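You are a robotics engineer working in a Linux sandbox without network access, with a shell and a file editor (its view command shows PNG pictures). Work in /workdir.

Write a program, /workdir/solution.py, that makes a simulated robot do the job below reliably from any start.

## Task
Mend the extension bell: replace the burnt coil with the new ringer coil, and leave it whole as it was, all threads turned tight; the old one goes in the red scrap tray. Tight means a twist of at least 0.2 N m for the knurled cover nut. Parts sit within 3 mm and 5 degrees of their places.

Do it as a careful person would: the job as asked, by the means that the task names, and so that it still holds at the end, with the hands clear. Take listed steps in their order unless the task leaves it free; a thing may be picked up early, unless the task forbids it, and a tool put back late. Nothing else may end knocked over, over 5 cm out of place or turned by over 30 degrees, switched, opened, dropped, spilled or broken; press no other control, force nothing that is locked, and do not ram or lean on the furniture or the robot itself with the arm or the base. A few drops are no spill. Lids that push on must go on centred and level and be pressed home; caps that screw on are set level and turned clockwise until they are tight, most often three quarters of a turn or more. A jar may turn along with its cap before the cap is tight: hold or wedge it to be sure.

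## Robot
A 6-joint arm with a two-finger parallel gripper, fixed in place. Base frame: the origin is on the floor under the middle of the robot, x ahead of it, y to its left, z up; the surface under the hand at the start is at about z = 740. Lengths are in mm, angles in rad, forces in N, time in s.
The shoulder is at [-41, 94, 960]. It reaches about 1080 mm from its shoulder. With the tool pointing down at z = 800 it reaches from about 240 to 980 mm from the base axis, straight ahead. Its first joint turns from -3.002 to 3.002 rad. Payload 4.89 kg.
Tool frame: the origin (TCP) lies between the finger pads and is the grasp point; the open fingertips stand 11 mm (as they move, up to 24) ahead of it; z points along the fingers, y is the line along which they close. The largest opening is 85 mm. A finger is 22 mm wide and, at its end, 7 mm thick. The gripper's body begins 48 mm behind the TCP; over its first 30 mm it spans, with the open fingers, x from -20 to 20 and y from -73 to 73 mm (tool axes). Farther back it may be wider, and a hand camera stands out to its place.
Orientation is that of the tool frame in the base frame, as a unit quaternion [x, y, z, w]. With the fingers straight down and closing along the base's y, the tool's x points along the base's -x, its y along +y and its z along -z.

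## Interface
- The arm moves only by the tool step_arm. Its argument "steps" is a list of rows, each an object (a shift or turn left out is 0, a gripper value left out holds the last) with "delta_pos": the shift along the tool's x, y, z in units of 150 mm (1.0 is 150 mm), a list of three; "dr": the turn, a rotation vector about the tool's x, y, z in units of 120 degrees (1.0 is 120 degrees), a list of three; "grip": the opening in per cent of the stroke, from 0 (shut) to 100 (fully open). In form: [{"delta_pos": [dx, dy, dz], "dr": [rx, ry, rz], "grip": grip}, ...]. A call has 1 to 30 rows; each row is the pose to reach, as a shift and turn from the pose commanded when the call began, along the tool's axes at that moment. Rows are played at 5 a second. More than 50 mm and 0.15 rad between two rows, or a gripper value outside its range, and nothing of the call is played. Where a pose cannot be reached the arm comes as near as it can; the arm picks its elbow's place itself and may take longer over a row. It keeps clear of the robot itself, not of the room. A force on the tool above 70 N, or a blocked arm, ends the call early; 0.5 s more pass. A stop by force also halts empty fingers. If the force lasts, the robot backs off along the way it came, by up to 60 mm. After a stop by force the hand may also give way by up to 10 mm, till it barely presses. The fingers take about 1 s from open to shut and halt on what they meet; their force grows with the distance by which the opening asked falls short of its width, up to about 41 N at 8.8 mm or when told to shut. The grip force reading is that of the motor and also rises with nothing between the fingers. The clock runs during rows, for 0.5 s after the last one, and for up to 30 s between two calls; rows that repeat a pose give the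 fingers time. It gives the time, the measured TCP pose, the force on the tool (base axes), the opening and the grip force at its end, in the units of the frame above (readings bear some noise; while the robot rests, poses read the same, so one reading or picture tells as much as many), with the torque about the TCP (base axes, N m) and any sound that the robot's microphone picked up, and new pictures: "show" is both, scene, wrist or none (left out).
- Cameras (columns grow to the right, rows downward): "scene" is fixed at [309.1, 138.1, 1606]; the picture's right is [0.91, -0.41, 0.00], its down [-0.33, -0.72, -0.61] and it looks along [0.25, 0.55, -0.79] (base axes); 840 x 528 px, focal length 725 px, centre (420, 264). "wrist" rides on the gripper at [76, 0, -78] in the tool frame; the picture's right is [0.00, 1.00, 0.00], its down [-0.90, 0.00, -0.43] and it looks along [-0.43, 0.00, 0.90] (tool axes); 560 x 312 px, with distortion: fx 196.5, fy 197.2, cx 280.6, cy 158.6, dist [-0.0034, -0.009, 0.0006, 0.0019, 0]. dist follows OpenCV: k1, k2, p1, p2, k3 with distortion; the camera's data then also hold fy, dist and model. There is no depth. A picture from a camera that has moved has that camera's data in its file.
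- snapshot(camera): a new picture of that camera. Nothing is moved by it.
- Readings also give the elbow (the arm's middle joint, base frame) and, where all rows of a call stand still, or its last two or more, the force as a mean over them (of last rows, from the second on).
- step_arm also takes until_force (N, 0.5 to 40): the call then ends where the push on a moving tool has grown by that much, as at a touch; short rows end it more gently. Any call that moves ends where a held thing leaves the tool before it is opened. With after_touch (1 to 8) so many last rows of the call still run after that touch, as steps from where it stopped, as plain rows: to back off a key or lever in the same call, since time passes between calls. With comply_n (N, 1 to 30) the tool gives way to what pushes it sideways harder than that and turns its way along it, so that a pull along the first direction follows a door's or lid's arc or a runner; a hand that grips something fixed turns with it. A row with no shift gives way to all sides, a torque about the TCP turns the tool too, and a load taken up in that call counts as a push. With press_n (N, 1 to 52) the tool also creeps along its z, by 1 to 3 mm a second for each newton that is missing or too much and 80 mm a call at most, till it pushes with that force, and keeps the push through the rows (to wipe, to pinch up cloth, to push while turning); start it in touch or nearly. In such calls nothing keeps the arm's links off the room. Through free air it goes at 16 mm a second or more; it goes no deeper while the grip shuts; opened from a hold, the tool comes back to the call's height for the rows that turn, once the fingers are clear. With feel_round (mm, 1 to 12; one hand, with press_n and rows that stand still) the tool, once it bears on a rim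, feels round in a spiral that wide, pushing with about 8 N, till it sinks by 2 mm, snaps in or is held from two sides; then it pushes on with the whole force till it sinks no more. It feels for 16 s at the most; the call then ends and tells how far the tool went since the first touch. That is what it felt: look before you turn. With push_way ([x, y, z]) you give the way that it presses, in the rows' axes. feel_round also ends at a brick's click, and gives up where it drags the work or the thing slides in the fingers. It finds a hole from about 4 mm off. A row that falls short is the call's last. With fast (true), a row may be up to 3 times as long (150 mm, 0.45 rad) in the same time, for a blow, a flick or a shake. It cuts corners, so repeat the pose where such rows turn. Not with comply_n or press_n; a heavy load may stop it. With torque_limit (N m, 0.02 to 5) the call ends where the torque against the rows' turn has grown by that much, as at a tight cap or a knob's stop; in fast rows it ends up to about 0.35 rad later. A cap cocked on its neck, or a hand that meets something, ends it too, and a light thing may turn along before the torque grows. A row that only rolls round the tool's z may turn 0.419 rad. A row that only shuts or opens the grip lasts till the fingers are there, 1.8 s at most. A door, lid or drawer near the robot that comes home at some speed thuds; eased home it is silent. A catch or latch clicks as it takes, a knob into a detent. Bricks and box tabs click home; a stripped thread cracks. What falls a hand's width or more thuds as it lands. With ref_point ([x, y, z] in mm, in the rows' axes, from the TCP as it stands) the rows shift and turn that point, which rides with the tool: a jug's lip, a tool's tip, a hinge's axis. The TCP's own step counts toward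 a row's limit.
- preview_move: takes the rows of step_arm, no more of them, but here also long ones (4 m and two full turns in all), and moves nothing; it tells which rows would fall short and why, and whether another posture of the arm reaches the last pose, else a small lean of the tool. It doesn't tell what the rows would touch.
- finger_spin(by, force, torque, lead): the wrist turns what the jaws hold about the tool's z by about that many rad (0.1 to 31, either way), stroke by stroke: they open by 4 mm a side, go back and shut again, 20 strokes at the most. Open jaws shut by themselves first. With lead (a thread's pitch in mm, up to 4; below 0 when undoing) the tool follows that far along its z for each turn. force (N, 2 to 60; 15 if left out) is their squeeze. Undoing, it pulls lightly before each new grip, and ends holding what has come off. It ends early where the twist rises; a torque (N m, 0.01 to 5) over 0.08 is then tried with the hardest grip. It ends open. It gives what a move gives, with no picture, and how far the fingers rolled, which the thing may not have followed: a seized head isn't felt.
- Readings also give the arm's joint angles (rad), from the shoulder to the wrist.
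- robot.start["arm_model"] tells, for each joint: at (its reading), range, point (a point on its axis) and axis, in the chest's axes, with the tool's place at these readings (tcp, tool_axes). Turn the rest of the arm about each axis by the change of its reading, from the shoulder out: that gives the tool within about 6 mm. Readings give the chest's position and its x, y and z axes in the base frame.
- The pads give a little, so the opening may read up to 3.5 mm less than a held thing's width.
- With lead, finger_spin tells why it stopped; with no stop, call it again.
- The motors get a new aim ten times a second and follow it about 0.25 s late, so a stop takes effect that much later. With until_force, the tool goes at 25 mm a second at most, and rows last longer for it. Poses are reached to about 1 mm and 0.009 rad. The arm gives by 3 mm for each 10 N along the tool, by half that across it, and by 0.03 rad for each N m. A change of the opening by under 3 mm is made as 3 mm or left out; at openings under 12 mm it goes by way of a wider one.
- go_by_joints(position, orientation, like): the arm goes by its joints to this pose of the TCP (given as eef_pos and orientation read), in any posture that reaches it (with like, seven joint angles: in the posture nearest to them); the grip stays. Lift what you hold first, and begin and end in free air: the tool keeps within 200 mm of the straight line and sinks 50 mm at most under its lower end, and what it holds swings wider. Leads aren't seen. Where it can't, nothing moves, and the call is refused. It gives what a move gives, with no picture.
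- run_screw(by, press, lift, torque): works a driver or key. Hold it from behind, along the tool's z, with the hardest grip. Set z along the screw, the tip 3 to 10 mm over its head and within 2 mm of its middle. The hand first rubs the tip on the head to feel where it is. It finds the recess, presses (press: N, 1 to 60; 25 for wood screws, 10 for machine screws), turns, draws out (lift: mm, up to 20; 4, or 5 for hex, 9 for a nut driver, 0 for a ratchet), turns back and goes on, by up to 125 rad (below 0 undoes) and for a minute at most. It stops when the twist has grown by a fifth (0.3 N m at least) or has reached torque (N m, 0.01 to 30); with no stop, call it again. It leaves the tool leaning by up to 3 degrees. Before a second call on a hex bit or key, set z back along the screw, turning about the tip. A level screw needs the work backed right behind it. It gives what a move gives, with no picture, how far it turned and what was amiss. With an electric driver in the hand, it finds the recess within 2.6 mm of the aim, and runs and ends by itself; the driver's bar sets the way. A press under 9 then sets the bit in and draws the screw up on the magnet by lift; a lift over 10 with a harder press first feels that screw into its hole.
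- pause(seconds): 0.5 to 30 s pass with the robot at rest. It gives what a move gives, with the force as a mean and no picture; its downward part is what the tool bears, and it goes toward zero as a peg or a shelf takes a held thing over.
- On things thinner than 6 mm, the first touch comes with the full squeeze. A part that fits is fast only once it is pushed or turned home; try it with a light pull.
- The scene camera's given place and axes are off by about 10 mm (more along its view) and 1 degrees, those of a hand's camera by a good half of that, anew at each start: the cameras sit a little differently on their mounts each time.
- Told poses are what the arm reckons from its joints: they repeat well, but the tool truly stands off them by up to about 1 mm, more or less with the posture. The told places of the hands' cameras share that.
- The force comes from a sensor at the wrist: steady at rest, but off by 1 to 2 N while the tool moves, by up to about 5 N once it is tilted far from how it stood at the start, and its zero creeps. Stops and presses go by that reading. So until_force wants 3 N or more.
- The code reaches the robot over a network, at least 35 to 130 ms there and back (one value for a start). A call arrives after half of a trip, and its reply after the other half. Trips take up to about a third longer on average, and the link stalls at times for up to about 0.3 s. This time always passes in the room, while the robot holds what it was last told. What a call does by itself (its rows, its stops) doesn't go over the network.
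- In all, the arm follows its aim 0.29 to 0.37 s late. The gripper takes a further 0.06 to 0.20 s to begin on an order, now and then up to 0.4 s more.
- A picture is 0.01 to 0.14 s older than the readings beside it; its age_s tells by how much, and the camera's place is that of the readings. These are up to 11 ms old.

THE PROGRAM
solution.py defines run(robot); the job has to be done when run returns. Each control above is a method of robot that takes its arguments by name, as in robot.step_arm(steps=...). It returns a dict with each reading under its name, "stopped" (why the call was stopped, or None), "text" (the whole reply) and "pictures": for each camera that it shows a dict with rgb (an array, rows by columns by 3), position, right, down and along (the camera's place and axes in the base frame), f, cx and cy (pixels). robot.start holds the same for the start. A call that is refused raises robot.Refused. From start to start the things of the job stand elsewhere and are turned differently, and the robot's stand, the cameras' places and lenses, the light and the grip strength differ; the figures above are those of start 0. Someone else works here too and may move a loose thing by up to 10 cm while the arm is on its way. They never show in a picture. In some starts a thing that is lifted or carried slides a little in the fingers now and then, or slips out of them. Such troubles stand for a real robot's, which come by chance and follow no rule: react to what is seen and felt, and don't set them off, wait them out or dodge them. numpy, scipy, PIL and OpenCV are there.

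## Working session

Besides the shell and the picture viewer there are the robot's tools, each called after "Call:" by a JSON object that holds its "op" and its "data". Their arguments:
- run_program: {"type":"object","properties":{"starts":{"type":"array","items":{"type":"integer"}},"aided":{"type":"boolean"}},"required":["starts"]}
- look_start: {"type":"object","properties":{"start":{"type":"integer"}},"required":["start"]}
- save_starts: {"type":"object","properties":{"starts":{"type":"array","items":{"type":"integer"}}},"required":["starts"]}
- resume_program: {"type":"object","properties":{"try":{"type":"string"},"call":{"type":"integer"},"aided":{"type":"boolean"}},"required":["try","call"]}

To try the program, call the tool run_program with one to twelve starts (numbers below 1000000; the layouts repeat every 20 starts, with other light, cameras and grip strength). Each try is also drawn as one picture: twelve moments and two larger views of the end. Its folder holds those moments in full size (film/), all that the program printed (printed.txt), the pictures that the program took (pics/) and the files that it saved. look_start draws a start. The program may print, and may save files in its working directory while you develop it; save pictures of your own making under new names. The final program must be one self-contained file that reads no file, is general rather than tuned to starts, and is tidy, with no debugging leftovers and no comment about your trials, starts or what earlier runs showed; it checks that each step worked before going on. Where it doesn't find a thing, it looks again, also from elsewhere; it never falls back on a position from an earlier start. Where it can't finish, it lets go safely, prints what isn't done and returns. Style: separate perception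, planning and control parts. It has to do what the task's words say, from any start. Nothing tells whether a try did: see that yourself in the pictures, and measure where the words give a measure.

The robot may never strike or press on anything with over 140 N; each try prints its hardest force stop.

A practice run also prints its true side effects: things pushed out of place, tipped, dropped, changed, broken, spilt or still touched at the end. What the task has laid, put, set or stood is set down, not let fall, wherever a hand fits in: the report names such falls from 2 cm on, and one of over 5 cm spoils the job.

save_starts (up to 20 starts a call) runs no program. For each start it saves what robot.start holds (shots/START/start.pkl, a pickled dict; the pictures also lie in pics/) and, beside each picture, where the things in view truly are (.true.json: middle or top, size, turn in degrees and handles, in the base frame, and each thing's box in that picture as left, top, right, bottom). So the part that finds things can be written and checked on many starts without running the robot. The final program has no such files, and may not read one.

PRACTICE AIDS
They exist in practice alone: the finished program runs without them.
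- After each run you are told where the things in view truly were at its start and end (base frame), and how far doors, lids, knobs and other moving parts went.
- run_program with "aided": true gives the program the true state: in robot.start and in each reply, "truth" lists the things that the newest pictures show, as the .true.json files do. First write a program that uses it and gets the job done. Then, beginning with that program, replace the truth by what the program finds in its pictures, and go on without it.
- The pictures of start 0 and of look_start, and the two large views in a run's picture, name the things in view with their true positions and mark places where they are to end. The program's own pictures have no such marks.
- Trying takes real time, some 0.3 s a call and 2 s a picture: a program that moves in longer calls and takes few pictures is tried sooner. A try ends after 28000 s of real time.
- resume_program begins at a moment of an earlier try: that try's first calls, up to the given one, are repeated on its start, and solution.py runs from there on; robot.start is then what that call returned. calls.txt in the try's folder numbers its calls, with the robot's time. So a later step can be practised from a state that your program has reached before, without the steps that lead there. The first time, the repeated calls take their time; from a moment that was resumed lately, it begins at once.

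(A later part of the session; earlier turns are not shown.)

```bash
cd /workdir && cat src/a_head.py src/b_models.py
```

```text
"""Mends the extension bell: swaps the burnt coil for the new one and screws the bell together again.

Lengths are in mm, angles in rad, forces in N. A pose is a 4 x 4 matrix in the robot's base frame.
"""
import functools
import itertools
import math
from dataclasses import dataclass

import cv2
import numpy as np
from scipy import ndimage
from scipy.optimize import least_squares
from scipy.spatial.transform import Rotation

TABLE = 740.0
X, Y, Z = np.eye(3)


class Trouble(Exception):
    """A step did not work, but may when it is tried again."""


class GiveUp(Exception):
    """The job cannot be finished."""


# ----------------------------------------------------------------------------------------------
# Geometry
# ----------------------------------------------------------------------------------------------

def make_pose(position=(0, 0, 0), axes=np.eye(3)):
    """One pose, or a stack of them from stacked positions or axes."""
    position, axes = np.asarray(position, float), np.asarray(axes, float)
    pose = np.zeros(np.broadcast_shapes(position.shape[:-1], axes.shape[:-2]) + (4, 4))
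    pose[..., :3, :3], pose[..., :3, 3], pose[..., 3, 3] = axes, position, 1
    return pose


def turn(rotation_vector):
    vectors = np.asarray(rotation_vector, float)
    return Rotation.from_rotvec(vectors.reshape(-1, 3)).as_matrix().reshape(vectors.shape + (3,))


def swing(start, end):
    """The least turn that takes one unit vector to another."""
    axis = np.cross(start, end)
    return turn(unit(axis) * math.atan2(np.linalg.norm(axis), start @ end))


def wrapped(angle):
    return (angle + math.pi) % (2 * math.pi) - math.pi


def pointing_down(heading):
    """Axes of the tool with its fingers down and its x axis along the heading."""
    return turn(heading * Z) @ np.diag([1.0, -1.0, -1.0])


def flat_pose(position, heading=0.0):
    return make_pose(position, turn(np.multiply.outer(heading, Z)))


def nudged(pose, change):
    """The pose shifted by change[:3] and turned about its own origin by change[3:], in base axes."""
    change = np.asarray(change, float)
    return make_pose(pose[..., :3, 3] + change[..., :3], turn(change[..., 3:]) @ pose[..., :3, :3])


def shifted(pose, shift):
    return make_pose(pose[..., :3, 3] + shift, pose[..., :3, :3])


def half_turned(pose):
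    return pose @ flat_pose(np.zeros(3), math.pi)


def inverse(pose):
    return np.linalg.inv(pose)


def place(pose, points):
    """The points, given in the frame of the pose (or of each pose), in the outer frame."""
    return np.asarray(points, float) @ np.swapaxes(pose[..., :3, :3], -1, -2) + pose[..., None, :3, 3]


def origin(pose):
    return pose[..., :3, 3]


def heading_of(pose):
    return math.atan2(pose[1, 0], pose[0, 0])


def difference(start, end):
    """The change with which nudged takes one pose to the other."""
    rotation = Rotation.from_matrix(end[:3, :3] @ start[:3, :3].T)
    return np.concatenate([origin(end) - origin(start), rotation.as_rotvec()])


def distance(a, b):
    return float(np.linalg.norm(origin(a) - origin(b)))


def unit(vectors):
    return vectors / (np.linalg.norm(vectors, axis=-1, keepdims=True) + 1e-9)


def grid(*ranges):
    return np.stack(np.meshgrid(*ranges, indexing="ij"), -1).reshape(-1, len(ranges)).astype(float)


def circle(radius, count, centre=(0, 0, 0)):
    angles = (np.arange(count) + 0.5) * 2 * math.pi / count
    return np.column_stack([np.cos(angles), np.sin(angles), 0 * angles]) * radius + centre


def spread(length, pitch):
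    """Evenly spaced coordinates over a centred length."""
    count = max(1, round(length / pitch))
    return ((np.arange(count) + 0.5) / count - 0.5) * length


def rectangle(half_x, half_y, height, pitch):
    """Points along the sides of a level, centred rectangle."""
    return np.vstack([grid((-half_x, half_x), spread(2 * half_y, pitch), (height,)),
                      grid(spread(2 * half_x, pitch), (-half_y, half_y), (height,))])


# ----------------------------------------------------------------------------------------------
# What the things look like
# ----------------------------------------------------------------------------------------------

# Lowest and highest log(R/G), log(B/G) and log(G) of each material, relative to the table's colour.
MATERIALS = {
    "wood": ((-0.04, -0.08, -0.7), (0.05, 0.06, 0.45)),
    "plate": ((-0.32, 0.29, -1.6), (-0.20, 0.45, -0.35)),
    "brass": ((-0.08, -0.90, -1.0), (0.12, -0.35, 0.55)),
    "beige": ((-0.18, 0.09, -1.3), (-0.09, 0.22, 0.60)),
    "steel": ((-0.20, 0.16, -1.1), (-0.12, 0.28, 0.75)),
    "mirrored wood": ((-0.12, -0.12, -1.7), (0.10, 0.16, -0.25)),
    "copper": ((0.17, -1.00, -1.5), (0.65, -0.11, 0.35)),
    "black": ((-0.14, 0.10, -3.5), (0.10, 0.34, -0.9)),
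    "red": ((0.50, 0.00, -2.0), (1.30, 0.45, -0.2)),
}
COLOUR_BLUR = np.array([0.025, 0.035, 0.15], np.float32)


class Shape:
    """A thing as samples of its faces and of its edges, about its own middle.

    A row of skin holds a point and its normal. A row of edges holds a point on the border of a face,
    the border's tangent, the face's normal, the way onto the face and the next face's normal.
    Shades are the heights and radii of discs by which a round thing hides parts of itself.
    Bores are the mouths of its holes, which look dark.
    """

    def __init__(self, material, size, skin, edges, is_round=False, shades=()):
        self.material, self.size, self.is_round = material, np.array(size, float), is_round
        self.shades, self.bores = shades, []
        self.skin, self.edges = np.array(skin, float), np.array(edges, float)
        self.corners = grid(*[(-s / 2, s / 2) for s in size])
        if is_round:
            self.corners = np.vstack([circle(size[0] / 2, 12, s * size[2] / 2 * Z) for s in (-1, 1)])

    def with_hole(self, centre, radius, count=8):
        normal = np.sign(centre[2]) * Z
        rim = [(centre + radius * out, np.cross(Z, out), normal, out, normal) for out in circle(1, count)]
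        self.edges = np.concatenate([self.edges, rim])
        off_hole = np.linalg.norm(self.skin[:, 0] - centre, axis=1) > radius + 1
        self.skin = self.skin[off_hole]
        if self.material == "steel":
            self.bores.append(np.vstack([centre, circle(radius + 2.2, 6, centre)]))
        return self


def box(material, size, pitch):
    half, axes = np.array(size) / 2, np.eye(3)
    skin, edges = [], []
    for a in range(3):
        b, c = (a + 1) % 3, (a + 2) % 3
        for side, u, v in grid((-1, 1), spread(size[b], pitch), spread(size[c], pitch)):
            skin.append((side * half[a] * axes[a] + u * axes[b] + v * axes[c], side * axes[a]))
        for u, side_b, side_c in grid(spread(size[a], pitch), (-1, 1), (-1, 1)):
            one, other = side_b * axes[b], side_c * axes[c]
            point = u * axes[a] + half[b] * one + half[c] * other
            edges += [(point, axes[a], one, -other, other), (point, axes[a], other, -one, one)]
    return Shape(material, size, skin, edges)


def drum(end_radius, side_radius, low, high):
    """Skin and edges of an upright cylinder, sampled as it is seen from its +x side."""
    skin, edges = [], []
    for (end, height), out in itertools.product(((-Z, low), (Z, high)), circle(1, round(end_radius))):
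        skin.append((0.65 * end_radius * out + height * Z, end))
        point, tangent = end_radius * out + height * Z, np.cross(Z, out)
        edges.append((point, tangent, end, -out, out))
        if out[0] > 0:
            edges.append((point, tangent, out, -end, end))
    for height in spread(high - low, 5) + (low + high) / 2:
        skin += [(side_radius * out + height * Z, out) for out in circle(1, round(side_radius)) if out[0] > 0]
        edges += [(side_radius * (0.09 * X + side) + height * Z, Z, X, -side, -X) for side in (-Y, Y)]
    return np.array(skin), np.array(edges)


def bobbin(material):
    return Shape(material, (28.4, 28.4, 32), *drum(14.2, 13, -16, 16), is_round=True)


def knurled_nut():
    """A disc on a narrower boss."""
    (disc_skin, disc_edges), (boss_skin, boss_edges) = drum(12.9, 13, -3, 6.8), drum(7, 7, -8, -3)
    skin = np.vstack([disc_skin, boss_skin[boss_skin[:, 0, 2] < -3]])
    edges = np.vstack([disc_edges, boss_edges[boss_edges[:, 0, 2] < -3]])
    return Shape("steel", (25.8, 25.8, 16), skin, edges, is_round=True, shades=((-3, 12.9), (-8, 7)))


def drilled(shape, radius, places=(0,)):
    for x, side in itertools.product(places, (-1, 1)):
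        shape.with_hole(x * X + side * shape.size[2] / 2 * Z, radius)
    return shape


def plate_outline():
    """The straight stretches of the base plate's upper and lower edges, in the bell's frame."""
    edges = []
    for out, reach, length in ((X, 90, 128), (-X, 90, 128), (Y, 80, 148), (-Y, 80, 148)):
        along = np.cross(Z, out)
        for point in reach * out + np.outer(spread(length, 5), along):
            edges += [(point + 12 * Z, along, Z, -out, out), (point + 5 * Z, along, out, Z, -Z)]
    return Shape("plate", (180, 160, 24), np.zeros((0, 2, 3)), edges)


# The bell's frame lies on the table under the middle of its plate, with +y toward the gongs.
PLATE_TOP = 13.0
STUD = np.array([0, -41.0, 0])
CORE_SPACING = 27.0
PIN_TIPS = STUD + np.array([[0, 0, 74], [-CORE_SPACING, 0, 57], [CORE_SPACING, 0, 57]])
GONGS = np.array([[-41.5, 40, 0], [41.5, 40, 0]])

# The tray's frame lies on the table under its middle.
TRAY_FLOOR = 4.0
TRAY_RIM = grid((-60, 60), (-50, 50), (25,))

PLATE = plate_outline()
COVER = box("beige", (102, 50, 49), 12).with_hole(24.5 * Z, 3.5)
YOKE = drilled(box("steel", (80, 18, 9), 8), 4.1, (-CORE_SPACING, 0, CORE_SPACING))
NUT = drilled(knurled_nut(), 3.2)
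COIL = drilled(bobbin("copper"), 4.2)
BURNT_COIL = drilled(bobbin("black"), 4.2)

# Points that show a material from nearly anywhere above.
TRAY_PATTERN = {
    "red": np.vstack([rectangle(57, 47, 25, 12), rectangle(50, 38, TRAY_FLOOR, 25)]),
    "wood": np.vstack([rectangle(72, 62, 12, 20), rectangle(84, 74, 12, 30)]),
}
BELL_PATTERN = {
    "plate": np.vstack([grid((-83, 83), spread(70, 12) - 25, (PLATE_TOP,)),
                        grid(spread(150, 15), (-74,), (PLATE_TOP,)),
                        grid((-68, -55, 55, 68), (-5,), (PLATE_TOP,))]),
    "brass": np.vstack([circle(20, 10, gong + 38 * Z) for gong in GONGS]),
    "wood": np.vstack([grid((-112, 112), spread(150, 25), (0,)), grid(spread(170, 25), (-104, 108), (0,))]),
}

# The fixed parts of the bell as points whose hull is filled up to their height.
BELL_BLOCKS = [
    grid((-90, 90), (-80, 80), (PLATE_TOP,)),
    grid((-80, 80), (-63, -20), (16,)),
    grid((-7, 7), (-7, 45), (36,)),
    *[circle(3.5, 8, tip) for tip in PIN_TIPS],
    *[circle(radius, 16, gong + top * Z) for gong in GONGS for radius, top in ((33, 32), (27, 41), (17, 49))],
]


def upward(shape, pose):
    """The direction, in base axes, of the face or flank of the thing that looks highest."""
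    axes = pose[:3, :3].T
    if shape.is_round:
        axes = np.array([axes[2], unit(Z - axes[2] * axes[2, 2])])
    axis = axes[np.argmax(np.abs(axes[:, 2]))]
    return axis * np.sign(axis[2])


def levelled(shape, pose):
    return make_pose(origin(pose), swing(upward(shape, pose), Z) @ pose[:3, :3])


def extent(shape, pose, direction):
    """How far the thing reaches from its middle in a direction given in base axes."""
    own = np.abs(direction @ pose[..., :3, :3])
    if shape.is_round:
        return (np.hypot(own[..., 0], own[..., 1]) * shape.size[0] + own[..., 2] * shape.size[2]) / 2
    return own @ shape.size / 2


def lowest(shape, pose):
    return pose[..., 2, 3] - extent(shape, pose, Z)


def at_rest(shape, pose, support):
    """The nearest pose in which the thing lies flat on a support of that height."""
    pose = levelled(shape, pose)
    return shifted(pose, (support - lowest(shape, pose)) * Z)


@dataclass(eq=False)
class Part:
    """A loose part of the bell, and what is known of its whereabouts."""
    name: str
    shape: Shape
    seat: np.ndarray         # its middle when fitted, in the bell's frame
    bite: float              # how far below its top the fingertips reach
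    pose: np.ndarray = None  # None while it is fitted
    lost: bool = False       # it has to be searched for, near its last pose
    doubted: tuple = ()      # places where it seemed to be, but could not be taken
    failed: tuple = ()       # poses of the tool with which it could not be taken
```

```bash
cd /workdir && cat src/c_percept.py
```

```text
# ----------------------------------------------------------------------------------------------
# Perception
# ----------------------------------------------------------------------------------------------

# Leeways along and about x, y and z.
RESTING = (5, 5, 0.01, 1e-4, 1e-4, 0.06)
SEATED = (2, 2, 0.01, 1e-4, 1e-4, 0.035)
HELD = (1, 0.3, 0.01, 1e-4, 1e-4, 1e-4)
SLID = (4, 0.3, 4, 1e-4, 0.1, 1e-4)
RECOGNISED = 0.5


def fingertip(opening):
    """How far the fingertips stand ahead of the TCP at this opening."""
    return float(np.interp(opening, (0, 26, 41, 47, 60, 72, 85), (23.9, 23.5, 22.4, 21.3, 19, 15.8, 11)))


def finger_blocks(opening):
    """Corners of convex blocks, in the tool frame, that enclose the fingers and the palm."""
    tip, inner = fingertip(opening), opening / 2
    blocks = [grid((-20, 20), (-45, 45), (-70, -52))]
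    for side in (-1, 1):
        pad = np.vstack([grid((-12, 12), (inner, inner + 9), (tip + 1,)),
                         grid((-12, 12), (inner, inner + 16), (tip - 39,))])
        link = np.vstack([grid((-15, 15), (inner + 1, inner + 21), (tip - 39,)),
                          grid((-15, 15), (inner + 37,), (tip - 56,)), grid((-20, 20), (7, 55), (-66,))])
        blocks += [pad * (1, side, 1), link * (1, side, 1)]
    return blocks


class Mount:
    """How a camera truly sits, relative to its told place."""

    def __init__(self):
        self.error = np.eye(4)


class View:
    """One picture, free of lens distortion, with its camera's place."""

    def __init__(self, picture, mount):
        self.mount = mount
        axes = np.column_stack([picture["right"], picture["down"], picture["along"]])
        self.told = make_pose(picture["position"], Rotation.from_matrix(axes).as_matrix())
        self.lens = np.array([[picture["f"], 0, picture["cx"]],
                              [0, picture.get("fy", picture["f"]), picture["cy"]], [0, 0, 1]])
        rgb = np.asarray(picture["rgb"], np.float32)
        distortion = np.asarray(picture.get("dist", np.zeros(5)), float)
        maps = cv2.initUndistortRectifyMap(self.lens, distortion, None, self.lens, rgb.shape[1::-1], cv2.CV_32FC1)
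        rgb = cv2.remap(rgb, *maps, cv2.INTER_CUBIC, borderMode=cv2.BORDER_REPLICATE).clip(0, 255)
        self.rgb = cv2.GaussianBlur(rgb, (0, 0), 0.7)
        logs = np.log(self.rgb + 4)
        colour = np.dstack([logs[..., 0] - logs[..., 1], logs[..., 2] - logs[..., 1], logs[..., 1]])
        woody = cv2.inRange(colour, (0.05, -0.5, 3.9), (0.4, -0.12, 5.5)) > 0
        self.colour = colour - np.median(colour[woody] if woody.any() else colour.reshape(-1, 3), axis=0)
        self.clear = np.zeros(rgb.shape[:2], np.float32)
        self.clear[3:-3, 3:-3] = 1
        self.ceiling = np.zeros_like(self.clear)
        self._likeness = {}

    @property
    def pose(self):
        return self.told @ self.mount.error

    def project(self, points, poses=np.eye(4)):
        """Pixels of the points as placed by the pose, or by each pose."""
        matrix = self.lens @ (inverse(self.pose) @ poses)[..., :3, :]
        image = np.float32(points) @ np.float32(np.swapaxes(matrix[..., :3], -1, -2))
        image += np.float32(matrix[..., None, :, 3])
        return np.where(image[..., 2:] > 5, image[..., :2] / np.maximum(image[..., 2:], 5), np.float32(-99))

    def table_points(self):
        """For each pixel, where its ray meets the table's plane."""
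        rows, columns = np.indices(self.clear.shape)
        rays = np.dstack([columns, rows, np.ones(rows.shape)]) @ (self.pose[:3, :3] @ np.linalg.inv(self.lens)).T
        return origin(self.pose) + rays * (TABLE - self.pose[2, 3]) / np.minimum(rays[..., 2:], -1e-3)

    def region(self, points, margin):
        """The pixels of the points' convex hull, grown or shrunk by a margin in pixels."""
        hull = cv2.convexHull(self.project(points).clip(-3000, 3000).round().astype(np.int32))
        mask = cv2.fillConvexPoly(np.zeros(self.clear.shape, np.uint8), hull, 1)
        return cv2.polylines(mask, [hull], True, int(margin > 0), 2 * abs(margin)) > 0

    def hide(self, points, margin=1):
        """Leaves the convex hull of the points out of all measurements."""
        self.clear[self.region(points, margin)] = 0

    def roof(self, points):
        """Notes a face behind which no lower thing can be seen."""
        np.maximum(self.ceiling, points[:, 2].min() - 6, out=self.ceiling, where=self.region(points, 1))

    def sees(self, pixels, heights):
        """From 0 to 1, whether things at these heights, one for each row of pixels, are in sight."""
        return sample(self.clear, pixels) * (sample(self.ceiling, pixels) < heights[:, None])

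    def likeness(self, material):
        """Per pixel, from 0 to 1, how well its colour fits the material."""
        if material not in self._likeness:
            low, high = np.float32(MATERIALS[material])
            excess = (self.colour - self.colour.clip(low, high)) / COLOUR_BLUR
            self._likeness[material] = np.exp(-0.5 * (excess ** 2).sum(-1))
        return self._likeness[material]


def sample(image, pixels):
    """The image's values at the pixels (rows x columns x 2); 0 outside it."""
    return cv2.remap(image, np.ascontiguousarray(pixels, np.float32), None, cv2.INTER_LINEAR)


def facing(shape, poses, view):
    """The poses, with round things turned toward the camera, and the camera's place in their frames."""
    eye = np.einsum("...ji,...j->...i", poses[..., :3, :3], origin(view.pose) - origin(poses))
    if not shape.is_round:
        return poses, eye
    spin = flat_pose(np.zeros(3), np.arctan2(eye[..., 1], eye[..., 0]))
    return poses @ spin, np.stack([np.hypot(eye[..., 0], eye[..., 1]), 0 * eye[..., 0], eye[..., 2]], -1)


def faces_eye(points, normals, eye):
    """Cosine of the angle between each normal and the way to the eye."""
    return (eye @ normals.T - (points * normals).sum(1)) / np.linalg.norm(eye, axis=-1, keepdims=True)


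def unshaded(shape, points, eye):
    """For each eye and point, whether no other part of the thing lies between them."""
    result = True
    for height, radius in shape.shades:
        rays = eye[:, None] - points
        share = (height - points[:, 2]) / (rays[..., 2] + 1e-6)
        result &= (share < 1e-4) | (np.linalg.norm(points[:, :2] + share[..., None] * rays[..., :2], axis=-1) > radius)
    return result


def edge_pixels(shape, poses, eye, view):
    """Per pose and edge sample: its pixel, the normal that points off its face, whether it is
    in sight, and whether it lies on the outline. A crease belongs to the face that looks higher."""
    point, tangent, face, inward, neighbour = shape.edges.transpose(1, 0, 2)
    pixels = view.project(point, poses)
    normal = unit(view.project(point + tangent, poses) - pixels)[..., ::-1] * np.float32([1, -1])
    normal *= -np.sign(((view.project(point + inward, poses) - pixels) * normal).sum(-1, keepdims=True))
    outline = faces_eye(point, neighbour, eye) < 0.02
    higher = poses[..., 2, :3] @ (face - neighbour).T >= 0
    in_sight = (faces_eye(point, face, eye) > 0.05) & (outline | higher) & unshaded(shape, point, eye)
    in_sight &= view.sees(pixels, poses[:, 2, 3]) > 0.99
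    return pixels, normal, in_sight, outline


def contrast(a, b):
    return np.linalg.norm(a - b, axis=-1) / (0.25 * (a + b).sum(-1) + 25)


def match_edges(shape, pose, view, reach):
    """Seeks each edge sample within reach pixels across its edge.

    Returns the matched samples' base frame points, their found pixels, normals and weights.
    """
    poses, eye = facing(shape, pose[None], view)
    pixels, normal, in_sight, outline = (a[0] for a in edge_pixels(shape, poses, eye, view))
    steps = np.arange(-reach - 2.5, reach + 2.6, 0.5, dtype=np.float32)
    lines = pixels[:, None] + steps[:, None] * normal[:, None]
    rgb, like = sample(view.rgb, lines), sample(view.likeness(shape.material), lines)
    slope = np.linalg.norm(rgb[:, 2:] - rgb[:, :-2], axis=-1)
    before, here, after = slope[:, 3:-5], slope[:, 4:-4], slope[:, 5:-3]
    inside, outside = like[:, :-10], like[:, 10:]
    if shape is PLATE:
        trust = inside * sample(view.likeness("wood"), lines)[:, 10:] * outline[:, None]
    else:
        trust = (0.15 + 0.85 * inside) * (1 - 0.6 * outside * outline[:, None])
    trust *= np.minimum(contrast(rgb[:, :-10], rgb[:, 10:]) / 0.15, 1)
    trust *= (here >= before) & (here >= after) & (sample(view.clear, lines)[:, 5:-5] > 0.99)
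    best = np.argmax(trust * np.sqrt(here) * np.exp(-0.7 * (steps[5:-5] / reach) ** 2), axis=1)
    pick = np.arange(len(best)), best
    bend = np.minimum(before[pick] - 2 * here[pick] + after[pick], -1e-6)
    offset = steps[5:-5][best] + 0.25 * (before[pick] - after[pick]) / bend
    keep = in_sight & (trust[pick] > 0.05)
    found = pixels + offset[:, None] * normal
    return place(poses[0], shape.edges[keep, 0]), found[keep], normal[keep], trust[pick][keep]


def edge_errors(views, matches, motion):
    """Weighted distances in pixels from the matched points, moved by motion, to their edges."""
    return np.concatenate([((view.project(points, motion) - found) * normal).sum(1) * np.sqrt(weight)
                           for view, (points, found, normal, weight) in zip(views, matches)])


def solve(errors, start, reach):
    """The parameters, in units of their leeway, that make the errors least."""
    def residuals(x):
        return np.concatenate([errors(x) / 0.4, x])

    def jacobian(x):
        steps = 0.02 * np.eye(len(x))
        return np.column_stack([(residuals(x + step) - residuals(x - step)) / 0.04 for step in steps])

    def loss(squares):
        scale = np.full(len(squares), (0.6 * reach) ** 2)
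        scale[-len(start):] = 1e9
        ratio = 1 + squares / scale
        return np.array([scale * np.log(ratio), 1 / ratio, 0 * ratio])

    return least_squares(residuals, start, jacobian, loss=loss, max_nfev=6).x


def refine(shape, pose, views, leeway, axes=np.eye(3), reaches=(6, 4, 2, 2)):
    """Fits the pose to the edges. leeway: how far it may shift along and turn about the axes."""
    def moved(x):
        change = x * leeway
        return nudged(pose, np.concatenate([axes @ change[:3], axes @ change[3:]]))

    x = np.zeros(6)
    for reach in reaches:
        matches = [match_edges(shape, moved(x), view, reach) for view in views]
        back = inverse(moved(x))
        x = solve(lambda trial: edge_errors(views, matches, moved(trial) @ back), x, reach)
    return moved(x)


def calibrate(bell, views):
    """Fits the hand camera's mount and the bell's pose together to the outline of the plate."""
    mount = views[0].mount

    def moved(x):
        mount.error = nudged(np.eye(4), x[:6] * (6, 6, 10, 0.012, 0.012, 0.012))
        return nudged(bell, (10 * x[6], 10 * x[7], 0, 0, 0, 0.1 * x[8]))

    x = np.zeros(9)
    for reach in (16, 12, 8, 5, 3, 2, 2):
        pose = moved(x)
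        matches = [match_edges(PLATE, pose, view, reach) for view in views]
        x = solve(lambda trial: edge_errors(views, matches, moved(trial) @ inverse(pose)), x, reach)
    return moved(x)


def outline_support(bell, views):
    """How many samples of the plate's outline the views bear out to within a pixel."""
    matches = [match_edges(PLATE, bell, view, 2) for view in views]
    near = [np.abs(((view.project(points) - found) * normal).sum(1)) < 1
            for view, (points, found, normal, _) in zip(views, matches)]
    return int(sum(weight[ok].sum() for (*_, weight), ok in zip(matches, near)))


def looks_right(shape, view, pixels, normals, poses, eye):
    """How well the colour at each pixel fits a face with that normal, and how far the face mirrors the table."""
    like = sample(view.likeness(shape.material), pixels)
    if shape.material != "steel":
        return like, 0
    up, eye = poses[:, 2, :3], unit(eye)
    ray_rise = 2 * (eye @ normals.T) * (up @ normals.T) - (up * eye).sum(1, keepdims=True)
    mirrors = np.clip(0.5 - 2 * ray_rise, 0, 1)
    return np.maximum(like, mirrors * sample(view.likeness("mirrored wood"), pixels)), mirrors


def bore_mark(shape, poses, eye, view):
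    """For each pose, a factor that falls below 1 where a bore should be in sight but is not dark."""
    missing = 0.0
    for bore in shape.bores:
        pixels = view.project(bore, poses)
        light = sample(view.colour, pixels)[..., 2]
        dark = np.clip((np.sort(light[:, 1:])[:, 1] - light[:, 0]) / 0.5, 0, 1)
        head_on = unit(eye)[:, 2] * np.sign(bore[0, 2])
        seen_through = np.interp(head_on, (0.88, 0.94), (0, 1)) * (1 - 0.8 * np.abs(poses[:, 2, 2]))
        in_sight = np.interp(head_on, (0.2, 0.5), (0, 1)) * view.sees(pixels, poses[:, 2, 3])[:, 0]
        missing = missing + in_sight * (1 - seen_through) * (1 - dark) * 2 / len(shape.bores)
    return 1 - 0.55 * missing


def score(shape, poses, views, gap=1.5, lying=False):
    """For each pose, from 0 to 1, how well the views show the thing there. The yoke's bores are dark
    only when it is lying about."""
    total, weights = 0, 1e-6
    for view in views:
        turned, eye = facing(shape, poses, view)
        point, normal = shape.skin.transpose(1, 0, 2)
        pixels = view.project(point, turned)
        like, _ = looks_right(shape, view, pixels, normal, turned, eye)
        area = faces_eye(point, normal, eye).clip(0) * (0.2 + (turned[:, 2, :3] @ normal.T).clip(0))
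        area *= unshaded(shape, point, eye)
        seen = area * view.sees(pixels, poses[:, 2, 3])
        skin = (seen * like).sum(1) / (seen.sum(1) + 1e-6)
        pixels, across, in_sight, outline = edge_pixels(shape, turned, eye, view)
        inner, outer = pixels - gap * across, pixels + gap * across
        like, mirrors = looks_right(shape, view, inner, shape.edges[:, 2], turned, eye)
        edge = np.minimum(contrast(sample(view.rgb, inner), sample(view.rgb, outer)) / 0.2, 1)
        edge *= (0.3 + 0.7 * like) * (1 - 0.6 * sample(view.likeness(shape.material), outer) * outline)
        counts = in_sight * (1 - 0.6 * mirrors)
        edge = (edge * counts).sum(1) / (counts.sum(1) + 3)
        mark = (0.3 * skin + 0.7 * edge) * (bore_mark(shape, turned, eye, view) if lying or shape is NUT else 1)
        weight = (seen.sum(1) / (area.sum(1) + 1e-6)) ** 2
        total, weights = total + weight * mark, weights + weight
    return total / np.maximum(weights, min(0.4 * len(views), 1.2))


def is_hidden(shape, pose, view):
    """Whether too little of the thing would be in sight at that pose to judge by."""
    return view.sees(view.project(0.8 * shape.corners, pose[None]), pose[None, 2, 3]).mean() < 0.6


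def pattern_score(pattern, poses, views):
    """For each pose, from 0 to 1, how well the views show the pattern's colours there."""
    result = 1.0
    for material, points in pattern.items():
        shown, seen = 0, 0
        for view in views:
            pixels = view.project(points, poses)
            clear = sample(view.clear, pixels)
            shown, seen = shown + (clear * sample(view.likeness(material), pixels)).sum(1), seen + clear.sum(1)
        result = result * shown / np.maximum(seen, 0.5 * len(points))
    return result ** (1 / len(pattern))


def in_batches(mark, poses, *arguments):
    return np.concatenate([mark(poses[i:i + 2000], *arguments) for i in range(0, len(poses), 2000)])


def climb(mark, seeds, leeway, axes=np.eye(3), keep=8, rounds=7):
    """Improves the best seeds by random trials. mark(poses, gap) rates poses, more sharply for a
    smaller gap. Returns the surviving poses and their marks, the best first."""
    random = np.random.default_rng(0)
    order = np.argsort(-in_batches(mark, seeds, 3.0))
    cells = [tuple(cell) for cell in np.round(origin(seeds[order[:40 * keep]]) / 15)]
    crowding = np.array([cells[:i].count(cell) for i, cell in enumerate(cells)])
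    poses = seeds[order[np.flatnonzero(crowding < 8)[:keep]]]
    for step, gap in enumerate(np.linspace(3, 1.5, rounds)):
        changes = random.normal(size=(len(poses), 24, 6)) * leeway * 0.7 ** step
        changes[:, 0] = 0
        trials = nudged(poses[:, None], changes @ np.kron(np.eye(2), axes.T))
        marks = in_batches(mark, trials.reshape(-1, 4, 4), gap).reshape(len(poses), -1)
        order = np.argsort(-marks.max(1))[:max(4, int(0.7 * len(poses)))]
        poses, marks = trials[order, marks.argmax(1)[order]], marks.max(1)[order]
    return poses, marks


def showing(views, material, points):
    """For each point, the share of the views that show the material at or near it."""
    shown, seen = 0, 0
    for view in views:
        pixels = view.project(points)
        columns, rows = np.round(pixels).astype(int).clip(0, np.array(view.clear.shape[::-1]) - 1).T
        clear = view.clear[rows, columns] * (view.ceiling[rows, columns] < points[:, 2])
        shown = shown + clear * cv2.dilate(cv2.blur(view.likeness(material), (3, 3)), np.ones((7, 7)))[rows, columns]
        seen = seen + clear
    return shown / np.maximum(seen, 1)


def square_about(centre, reach, pitch, height=TABLE):
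    return grid(spread(2 * reach, pitch) + centre[0], spread(2 * reach, pitch) + centre[1], (height,))


def seek_pattern(pattern, views, centre, reach):
    """The likeliest pose of the pattern on the table near the centre, and its score."""
    material, marks = next(iter(pattern.items()))
    points = square_about(centre, reach, 10)
    points = points[np.argsort(-showing(views, material, points + marks[0, 2] * Z))[:1500]]
    seeds = flat_pose(points[:, None], np.arange(0, 2 * math.pi, math.pi / 12)).reshape(-1, 4, 4)
    poses, scores = climb(lambda trials, _: pattern_score(pattern, trials, views), seeds,
                          np.array([8, 8, 0, 0, 0, 0.12]), keep=30)
    return poses[0], float(scores[0])


def same_spin(shape, pose, like):
    """A round thing's spin cannot be seen, so it keeps that of the other pose."""
    if not shape.is_round:
        return pose
    return make_pose(origin(pose), swing(like[:3, 2], pose[:3, 2]) @ like[:3, :3])


def locate(shape, guess, views, leeway, axes=np.eye(3)):
    """The thing's pose within about the leeway of the guess, and its score."""
    leeway = np.array(leeway, float)
    wide = leeway * (leeway > (1, 1, 1, 0.03, 0.03, 0.03))
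    changes = np.random.default_rng(0).uniform(-1.5, 1.5, (300, 6)) * wide
    changes[0] = 0
    seeds = nudged(guess, changes @ np.kron(np.eye(2), axes.T))
    poses, _ = climb(lambda trials, gap: score(shape, trials, views, gap), seeds, 0.4 * wide, axes, 4, 5)
    pose = same_spin(shape, refine(shape, poses[0], views, leeway, axes, (3, 2, 2)), guess)
    return pose, float(score(shape, pose[None], views)[0])


def seek_standing(shape, views, supports):
    """Searches for a round thing that stands on one of the support points. Returns its pose and score."""
    likely = supports[np.argsort(-showing(views, shape.material, supports + shape.size[2] * Z))[:1500]]
    poses, _ = climb(lambda trials, gap: score(shape, trials, views, gap), make_pose(likely + shape.size[2] / 2 * Z),
                     np.array([4, 4, 0, 0, 0, 0]), keep=30)
    return locate(shape, poses[0], views, RESTING)


def resting_axes(shape):
    """Orientations in which the thing may be lying, in groups that differ only in their heading."""
    if shape is NUT:
        ways = [(0 * X, 1), (40 * X, 8), (90 * X, 14), (140 * X, 8), (180 * X, 1)]
    elif shape.is_round:
        ways = [(0 * X, 1), (45 * X, 8), (90 * X, 14)]
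    else:
        ways = [(0 * X, 34), (90 * X, 34), (90 * Y if shape is COVER else 45 * X, 18)]
    groups = []
    for tilt, count in ways:
        headings = np.arange(count) * 2 * math.pi / count
        half_will_do = shape is not NUT and count > 8
        groups.append(turn(np.outer(headings[:count // 2] if half_will_do else headings, Z)) @ turn(np.radians(tilt)))
    return groups


def look_alikes(shape, pose):
    """Poses that a search easily mistakes for this one: rolled over, or slid along."""
    if shape is YOKE:
        rolls = turn(np.outer(np.radians(np.arange(0, 180, 20)), X))
        return (pose @ make_pose(np.outer(np.arange(-27, 28, 9), X)[:, None], rolls)).reshape(-1, 4, 4)
    return np.array([pose, pose @ make_pose(axes=turn(math.pi * X))])


def seek(shape, views, supports, guesses, plausibility):
    """Searches for a thing lying anyhow on one of the support points, or near one of the guesses.

    Returns its pose and its score.
    """
    seeds = [np.reshape(guesses, (-1, 4, 4))]
    for group in resting_axes(shape):
        height = extent(shape, group[0], Z)
        shown = showing(views, shape.material, supports + 1.8 * height * Z)
        likely = supports[np.argsort(-shown)[:np.clip(np.sum(shown > 0.35), 80, 800)]]
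        seeds.append(make_pose(likely[:, None] + height * Z, group).reshape(-1, 4, 4))

    def mark(poses, gap):
        return score(shape, poses, views, gap, lying=True) * plausibility(poses)

    leeway = np.array([4, 4, 4, 0.18, 0.18, 0.12])
    poses, _ = climb(mark, np.concatenate(seeds), leeway, keep=70, rounds=9)
    poses, _ = climb(mark, np.concatenate([look_alikes(shape, pose) for pose in poses]), 0.8 * leeway, keep=24, rounds=9)
    poses = np.array([poses[0]] + [refine(shape, pose, views, leeway, reaches=(3, 2)) for pose in poses[:3]])
    marks = mark(poses, 1.5)
    best = np.argmax(marks + (-0.04, 0, 0, 0))
    return poses[best], float(marks[best])


def cover_face(pose, normal, views):
    """How striped and how dark a long face of the cover looks: each from -1 to 1, 0 if unseen."""
    across = np.cross(normal, X)
    points = np.array([24.5 * normal + u * X + v * across for v in (-8, 0, 8) for u in spread(56, 2)])
    striped, dark, weights = 0.0, 0.0, 0.15
    for view in views:
        weight = unit(origin(view.pose) - place(pose, [24.5 * normal])[0]) @ pose[:3, :3] @ normal - 0.15
        pixels = view.project(points, pose).reshape(3, -1, 2)
        if weight > 0 and sample(view.clear, pixels).mean() > 0.95:
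            light = sample(view.colour, pixels)[..., 2]
            ripple = np.abs(light - ndimage.uniform_filter1d(light, 4, axis=1)).mean()
            striped += weight * np.clip(ripple / 0.05 - 1, -1, 1)
            dark += weight * np.clip((-0.55 - np.percentile(light, 75)) / 0.2, -1, 1)
            weights += weight
    return np.array([striped, dark]) / weights


def settled(shape, pose, views, support):
    """The pose laid exactly on a support of that height, if it nearly rests there."""
    rest = at_rest(shape, pose, support)
    change = difference(pose, rest)
    if abs(change[2]) > 4 or np.linalg.norm(change[3:]) > 0.2:
        return pose
    rest, mark = locate(shape, rest, views, RESTING)
    return rest if mark > score(shape, pose[None], views)[0] - 0.04 else pose


def right_way_up(shape, pose, views):
    """Settles what the outline leaves open: which of the thing's like faces is its top."""
    if shape is not COVER:
        ways = np.array([pose, pose @ make_pose(axes=turn(math.pi * X))])
        return ways[np.argmax(score(shape, ways, views) if shape is NUT else ways[:, 2, 2])]
    (striped, dark) = np.array([cover_face(pose, turn(k * math.pi / 2 * X) @ Z, views) for k in range(4)]).T

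    def evidence(top):
        bottom, sides = (top + 2) % 4, [(top + 1) % 4, (top + 3) % 4]
        return striped[sides].sum() - striped[top] - striped[bottom] + 2 * dark[bottom] - dark.sum()

    return pose @ make_pose(axes=turn(max(range(4), key=evidence) * math.pi / 2 * X))


def chart(views, points):
    """For each point of the table's plane (rows x columns x 3): whether it is bare table, and
    whether something stands there or hides it."""
    seen, wood, floor = np.zeros((3,) + points.shape[:2])
    for view in views:
        pixels = view.project(points.reshape(-1, 3)).reshape(points.shape[:2] + (2,))
        clear, colour = sample(view.clear, pixels), sample(view.colour, pixels)
        seen += clear
        wood += clear * sample(view.likeness("wood"), pixels)
        floor += clear * ((colour[..., 1] < -0.1) & (colour[..., 0] < 0.2))
    return wood > 0.5 * seen - 0.1 * np.sign(seen - 0.5), wood + floor < 0.5 * seen - 0.1
```

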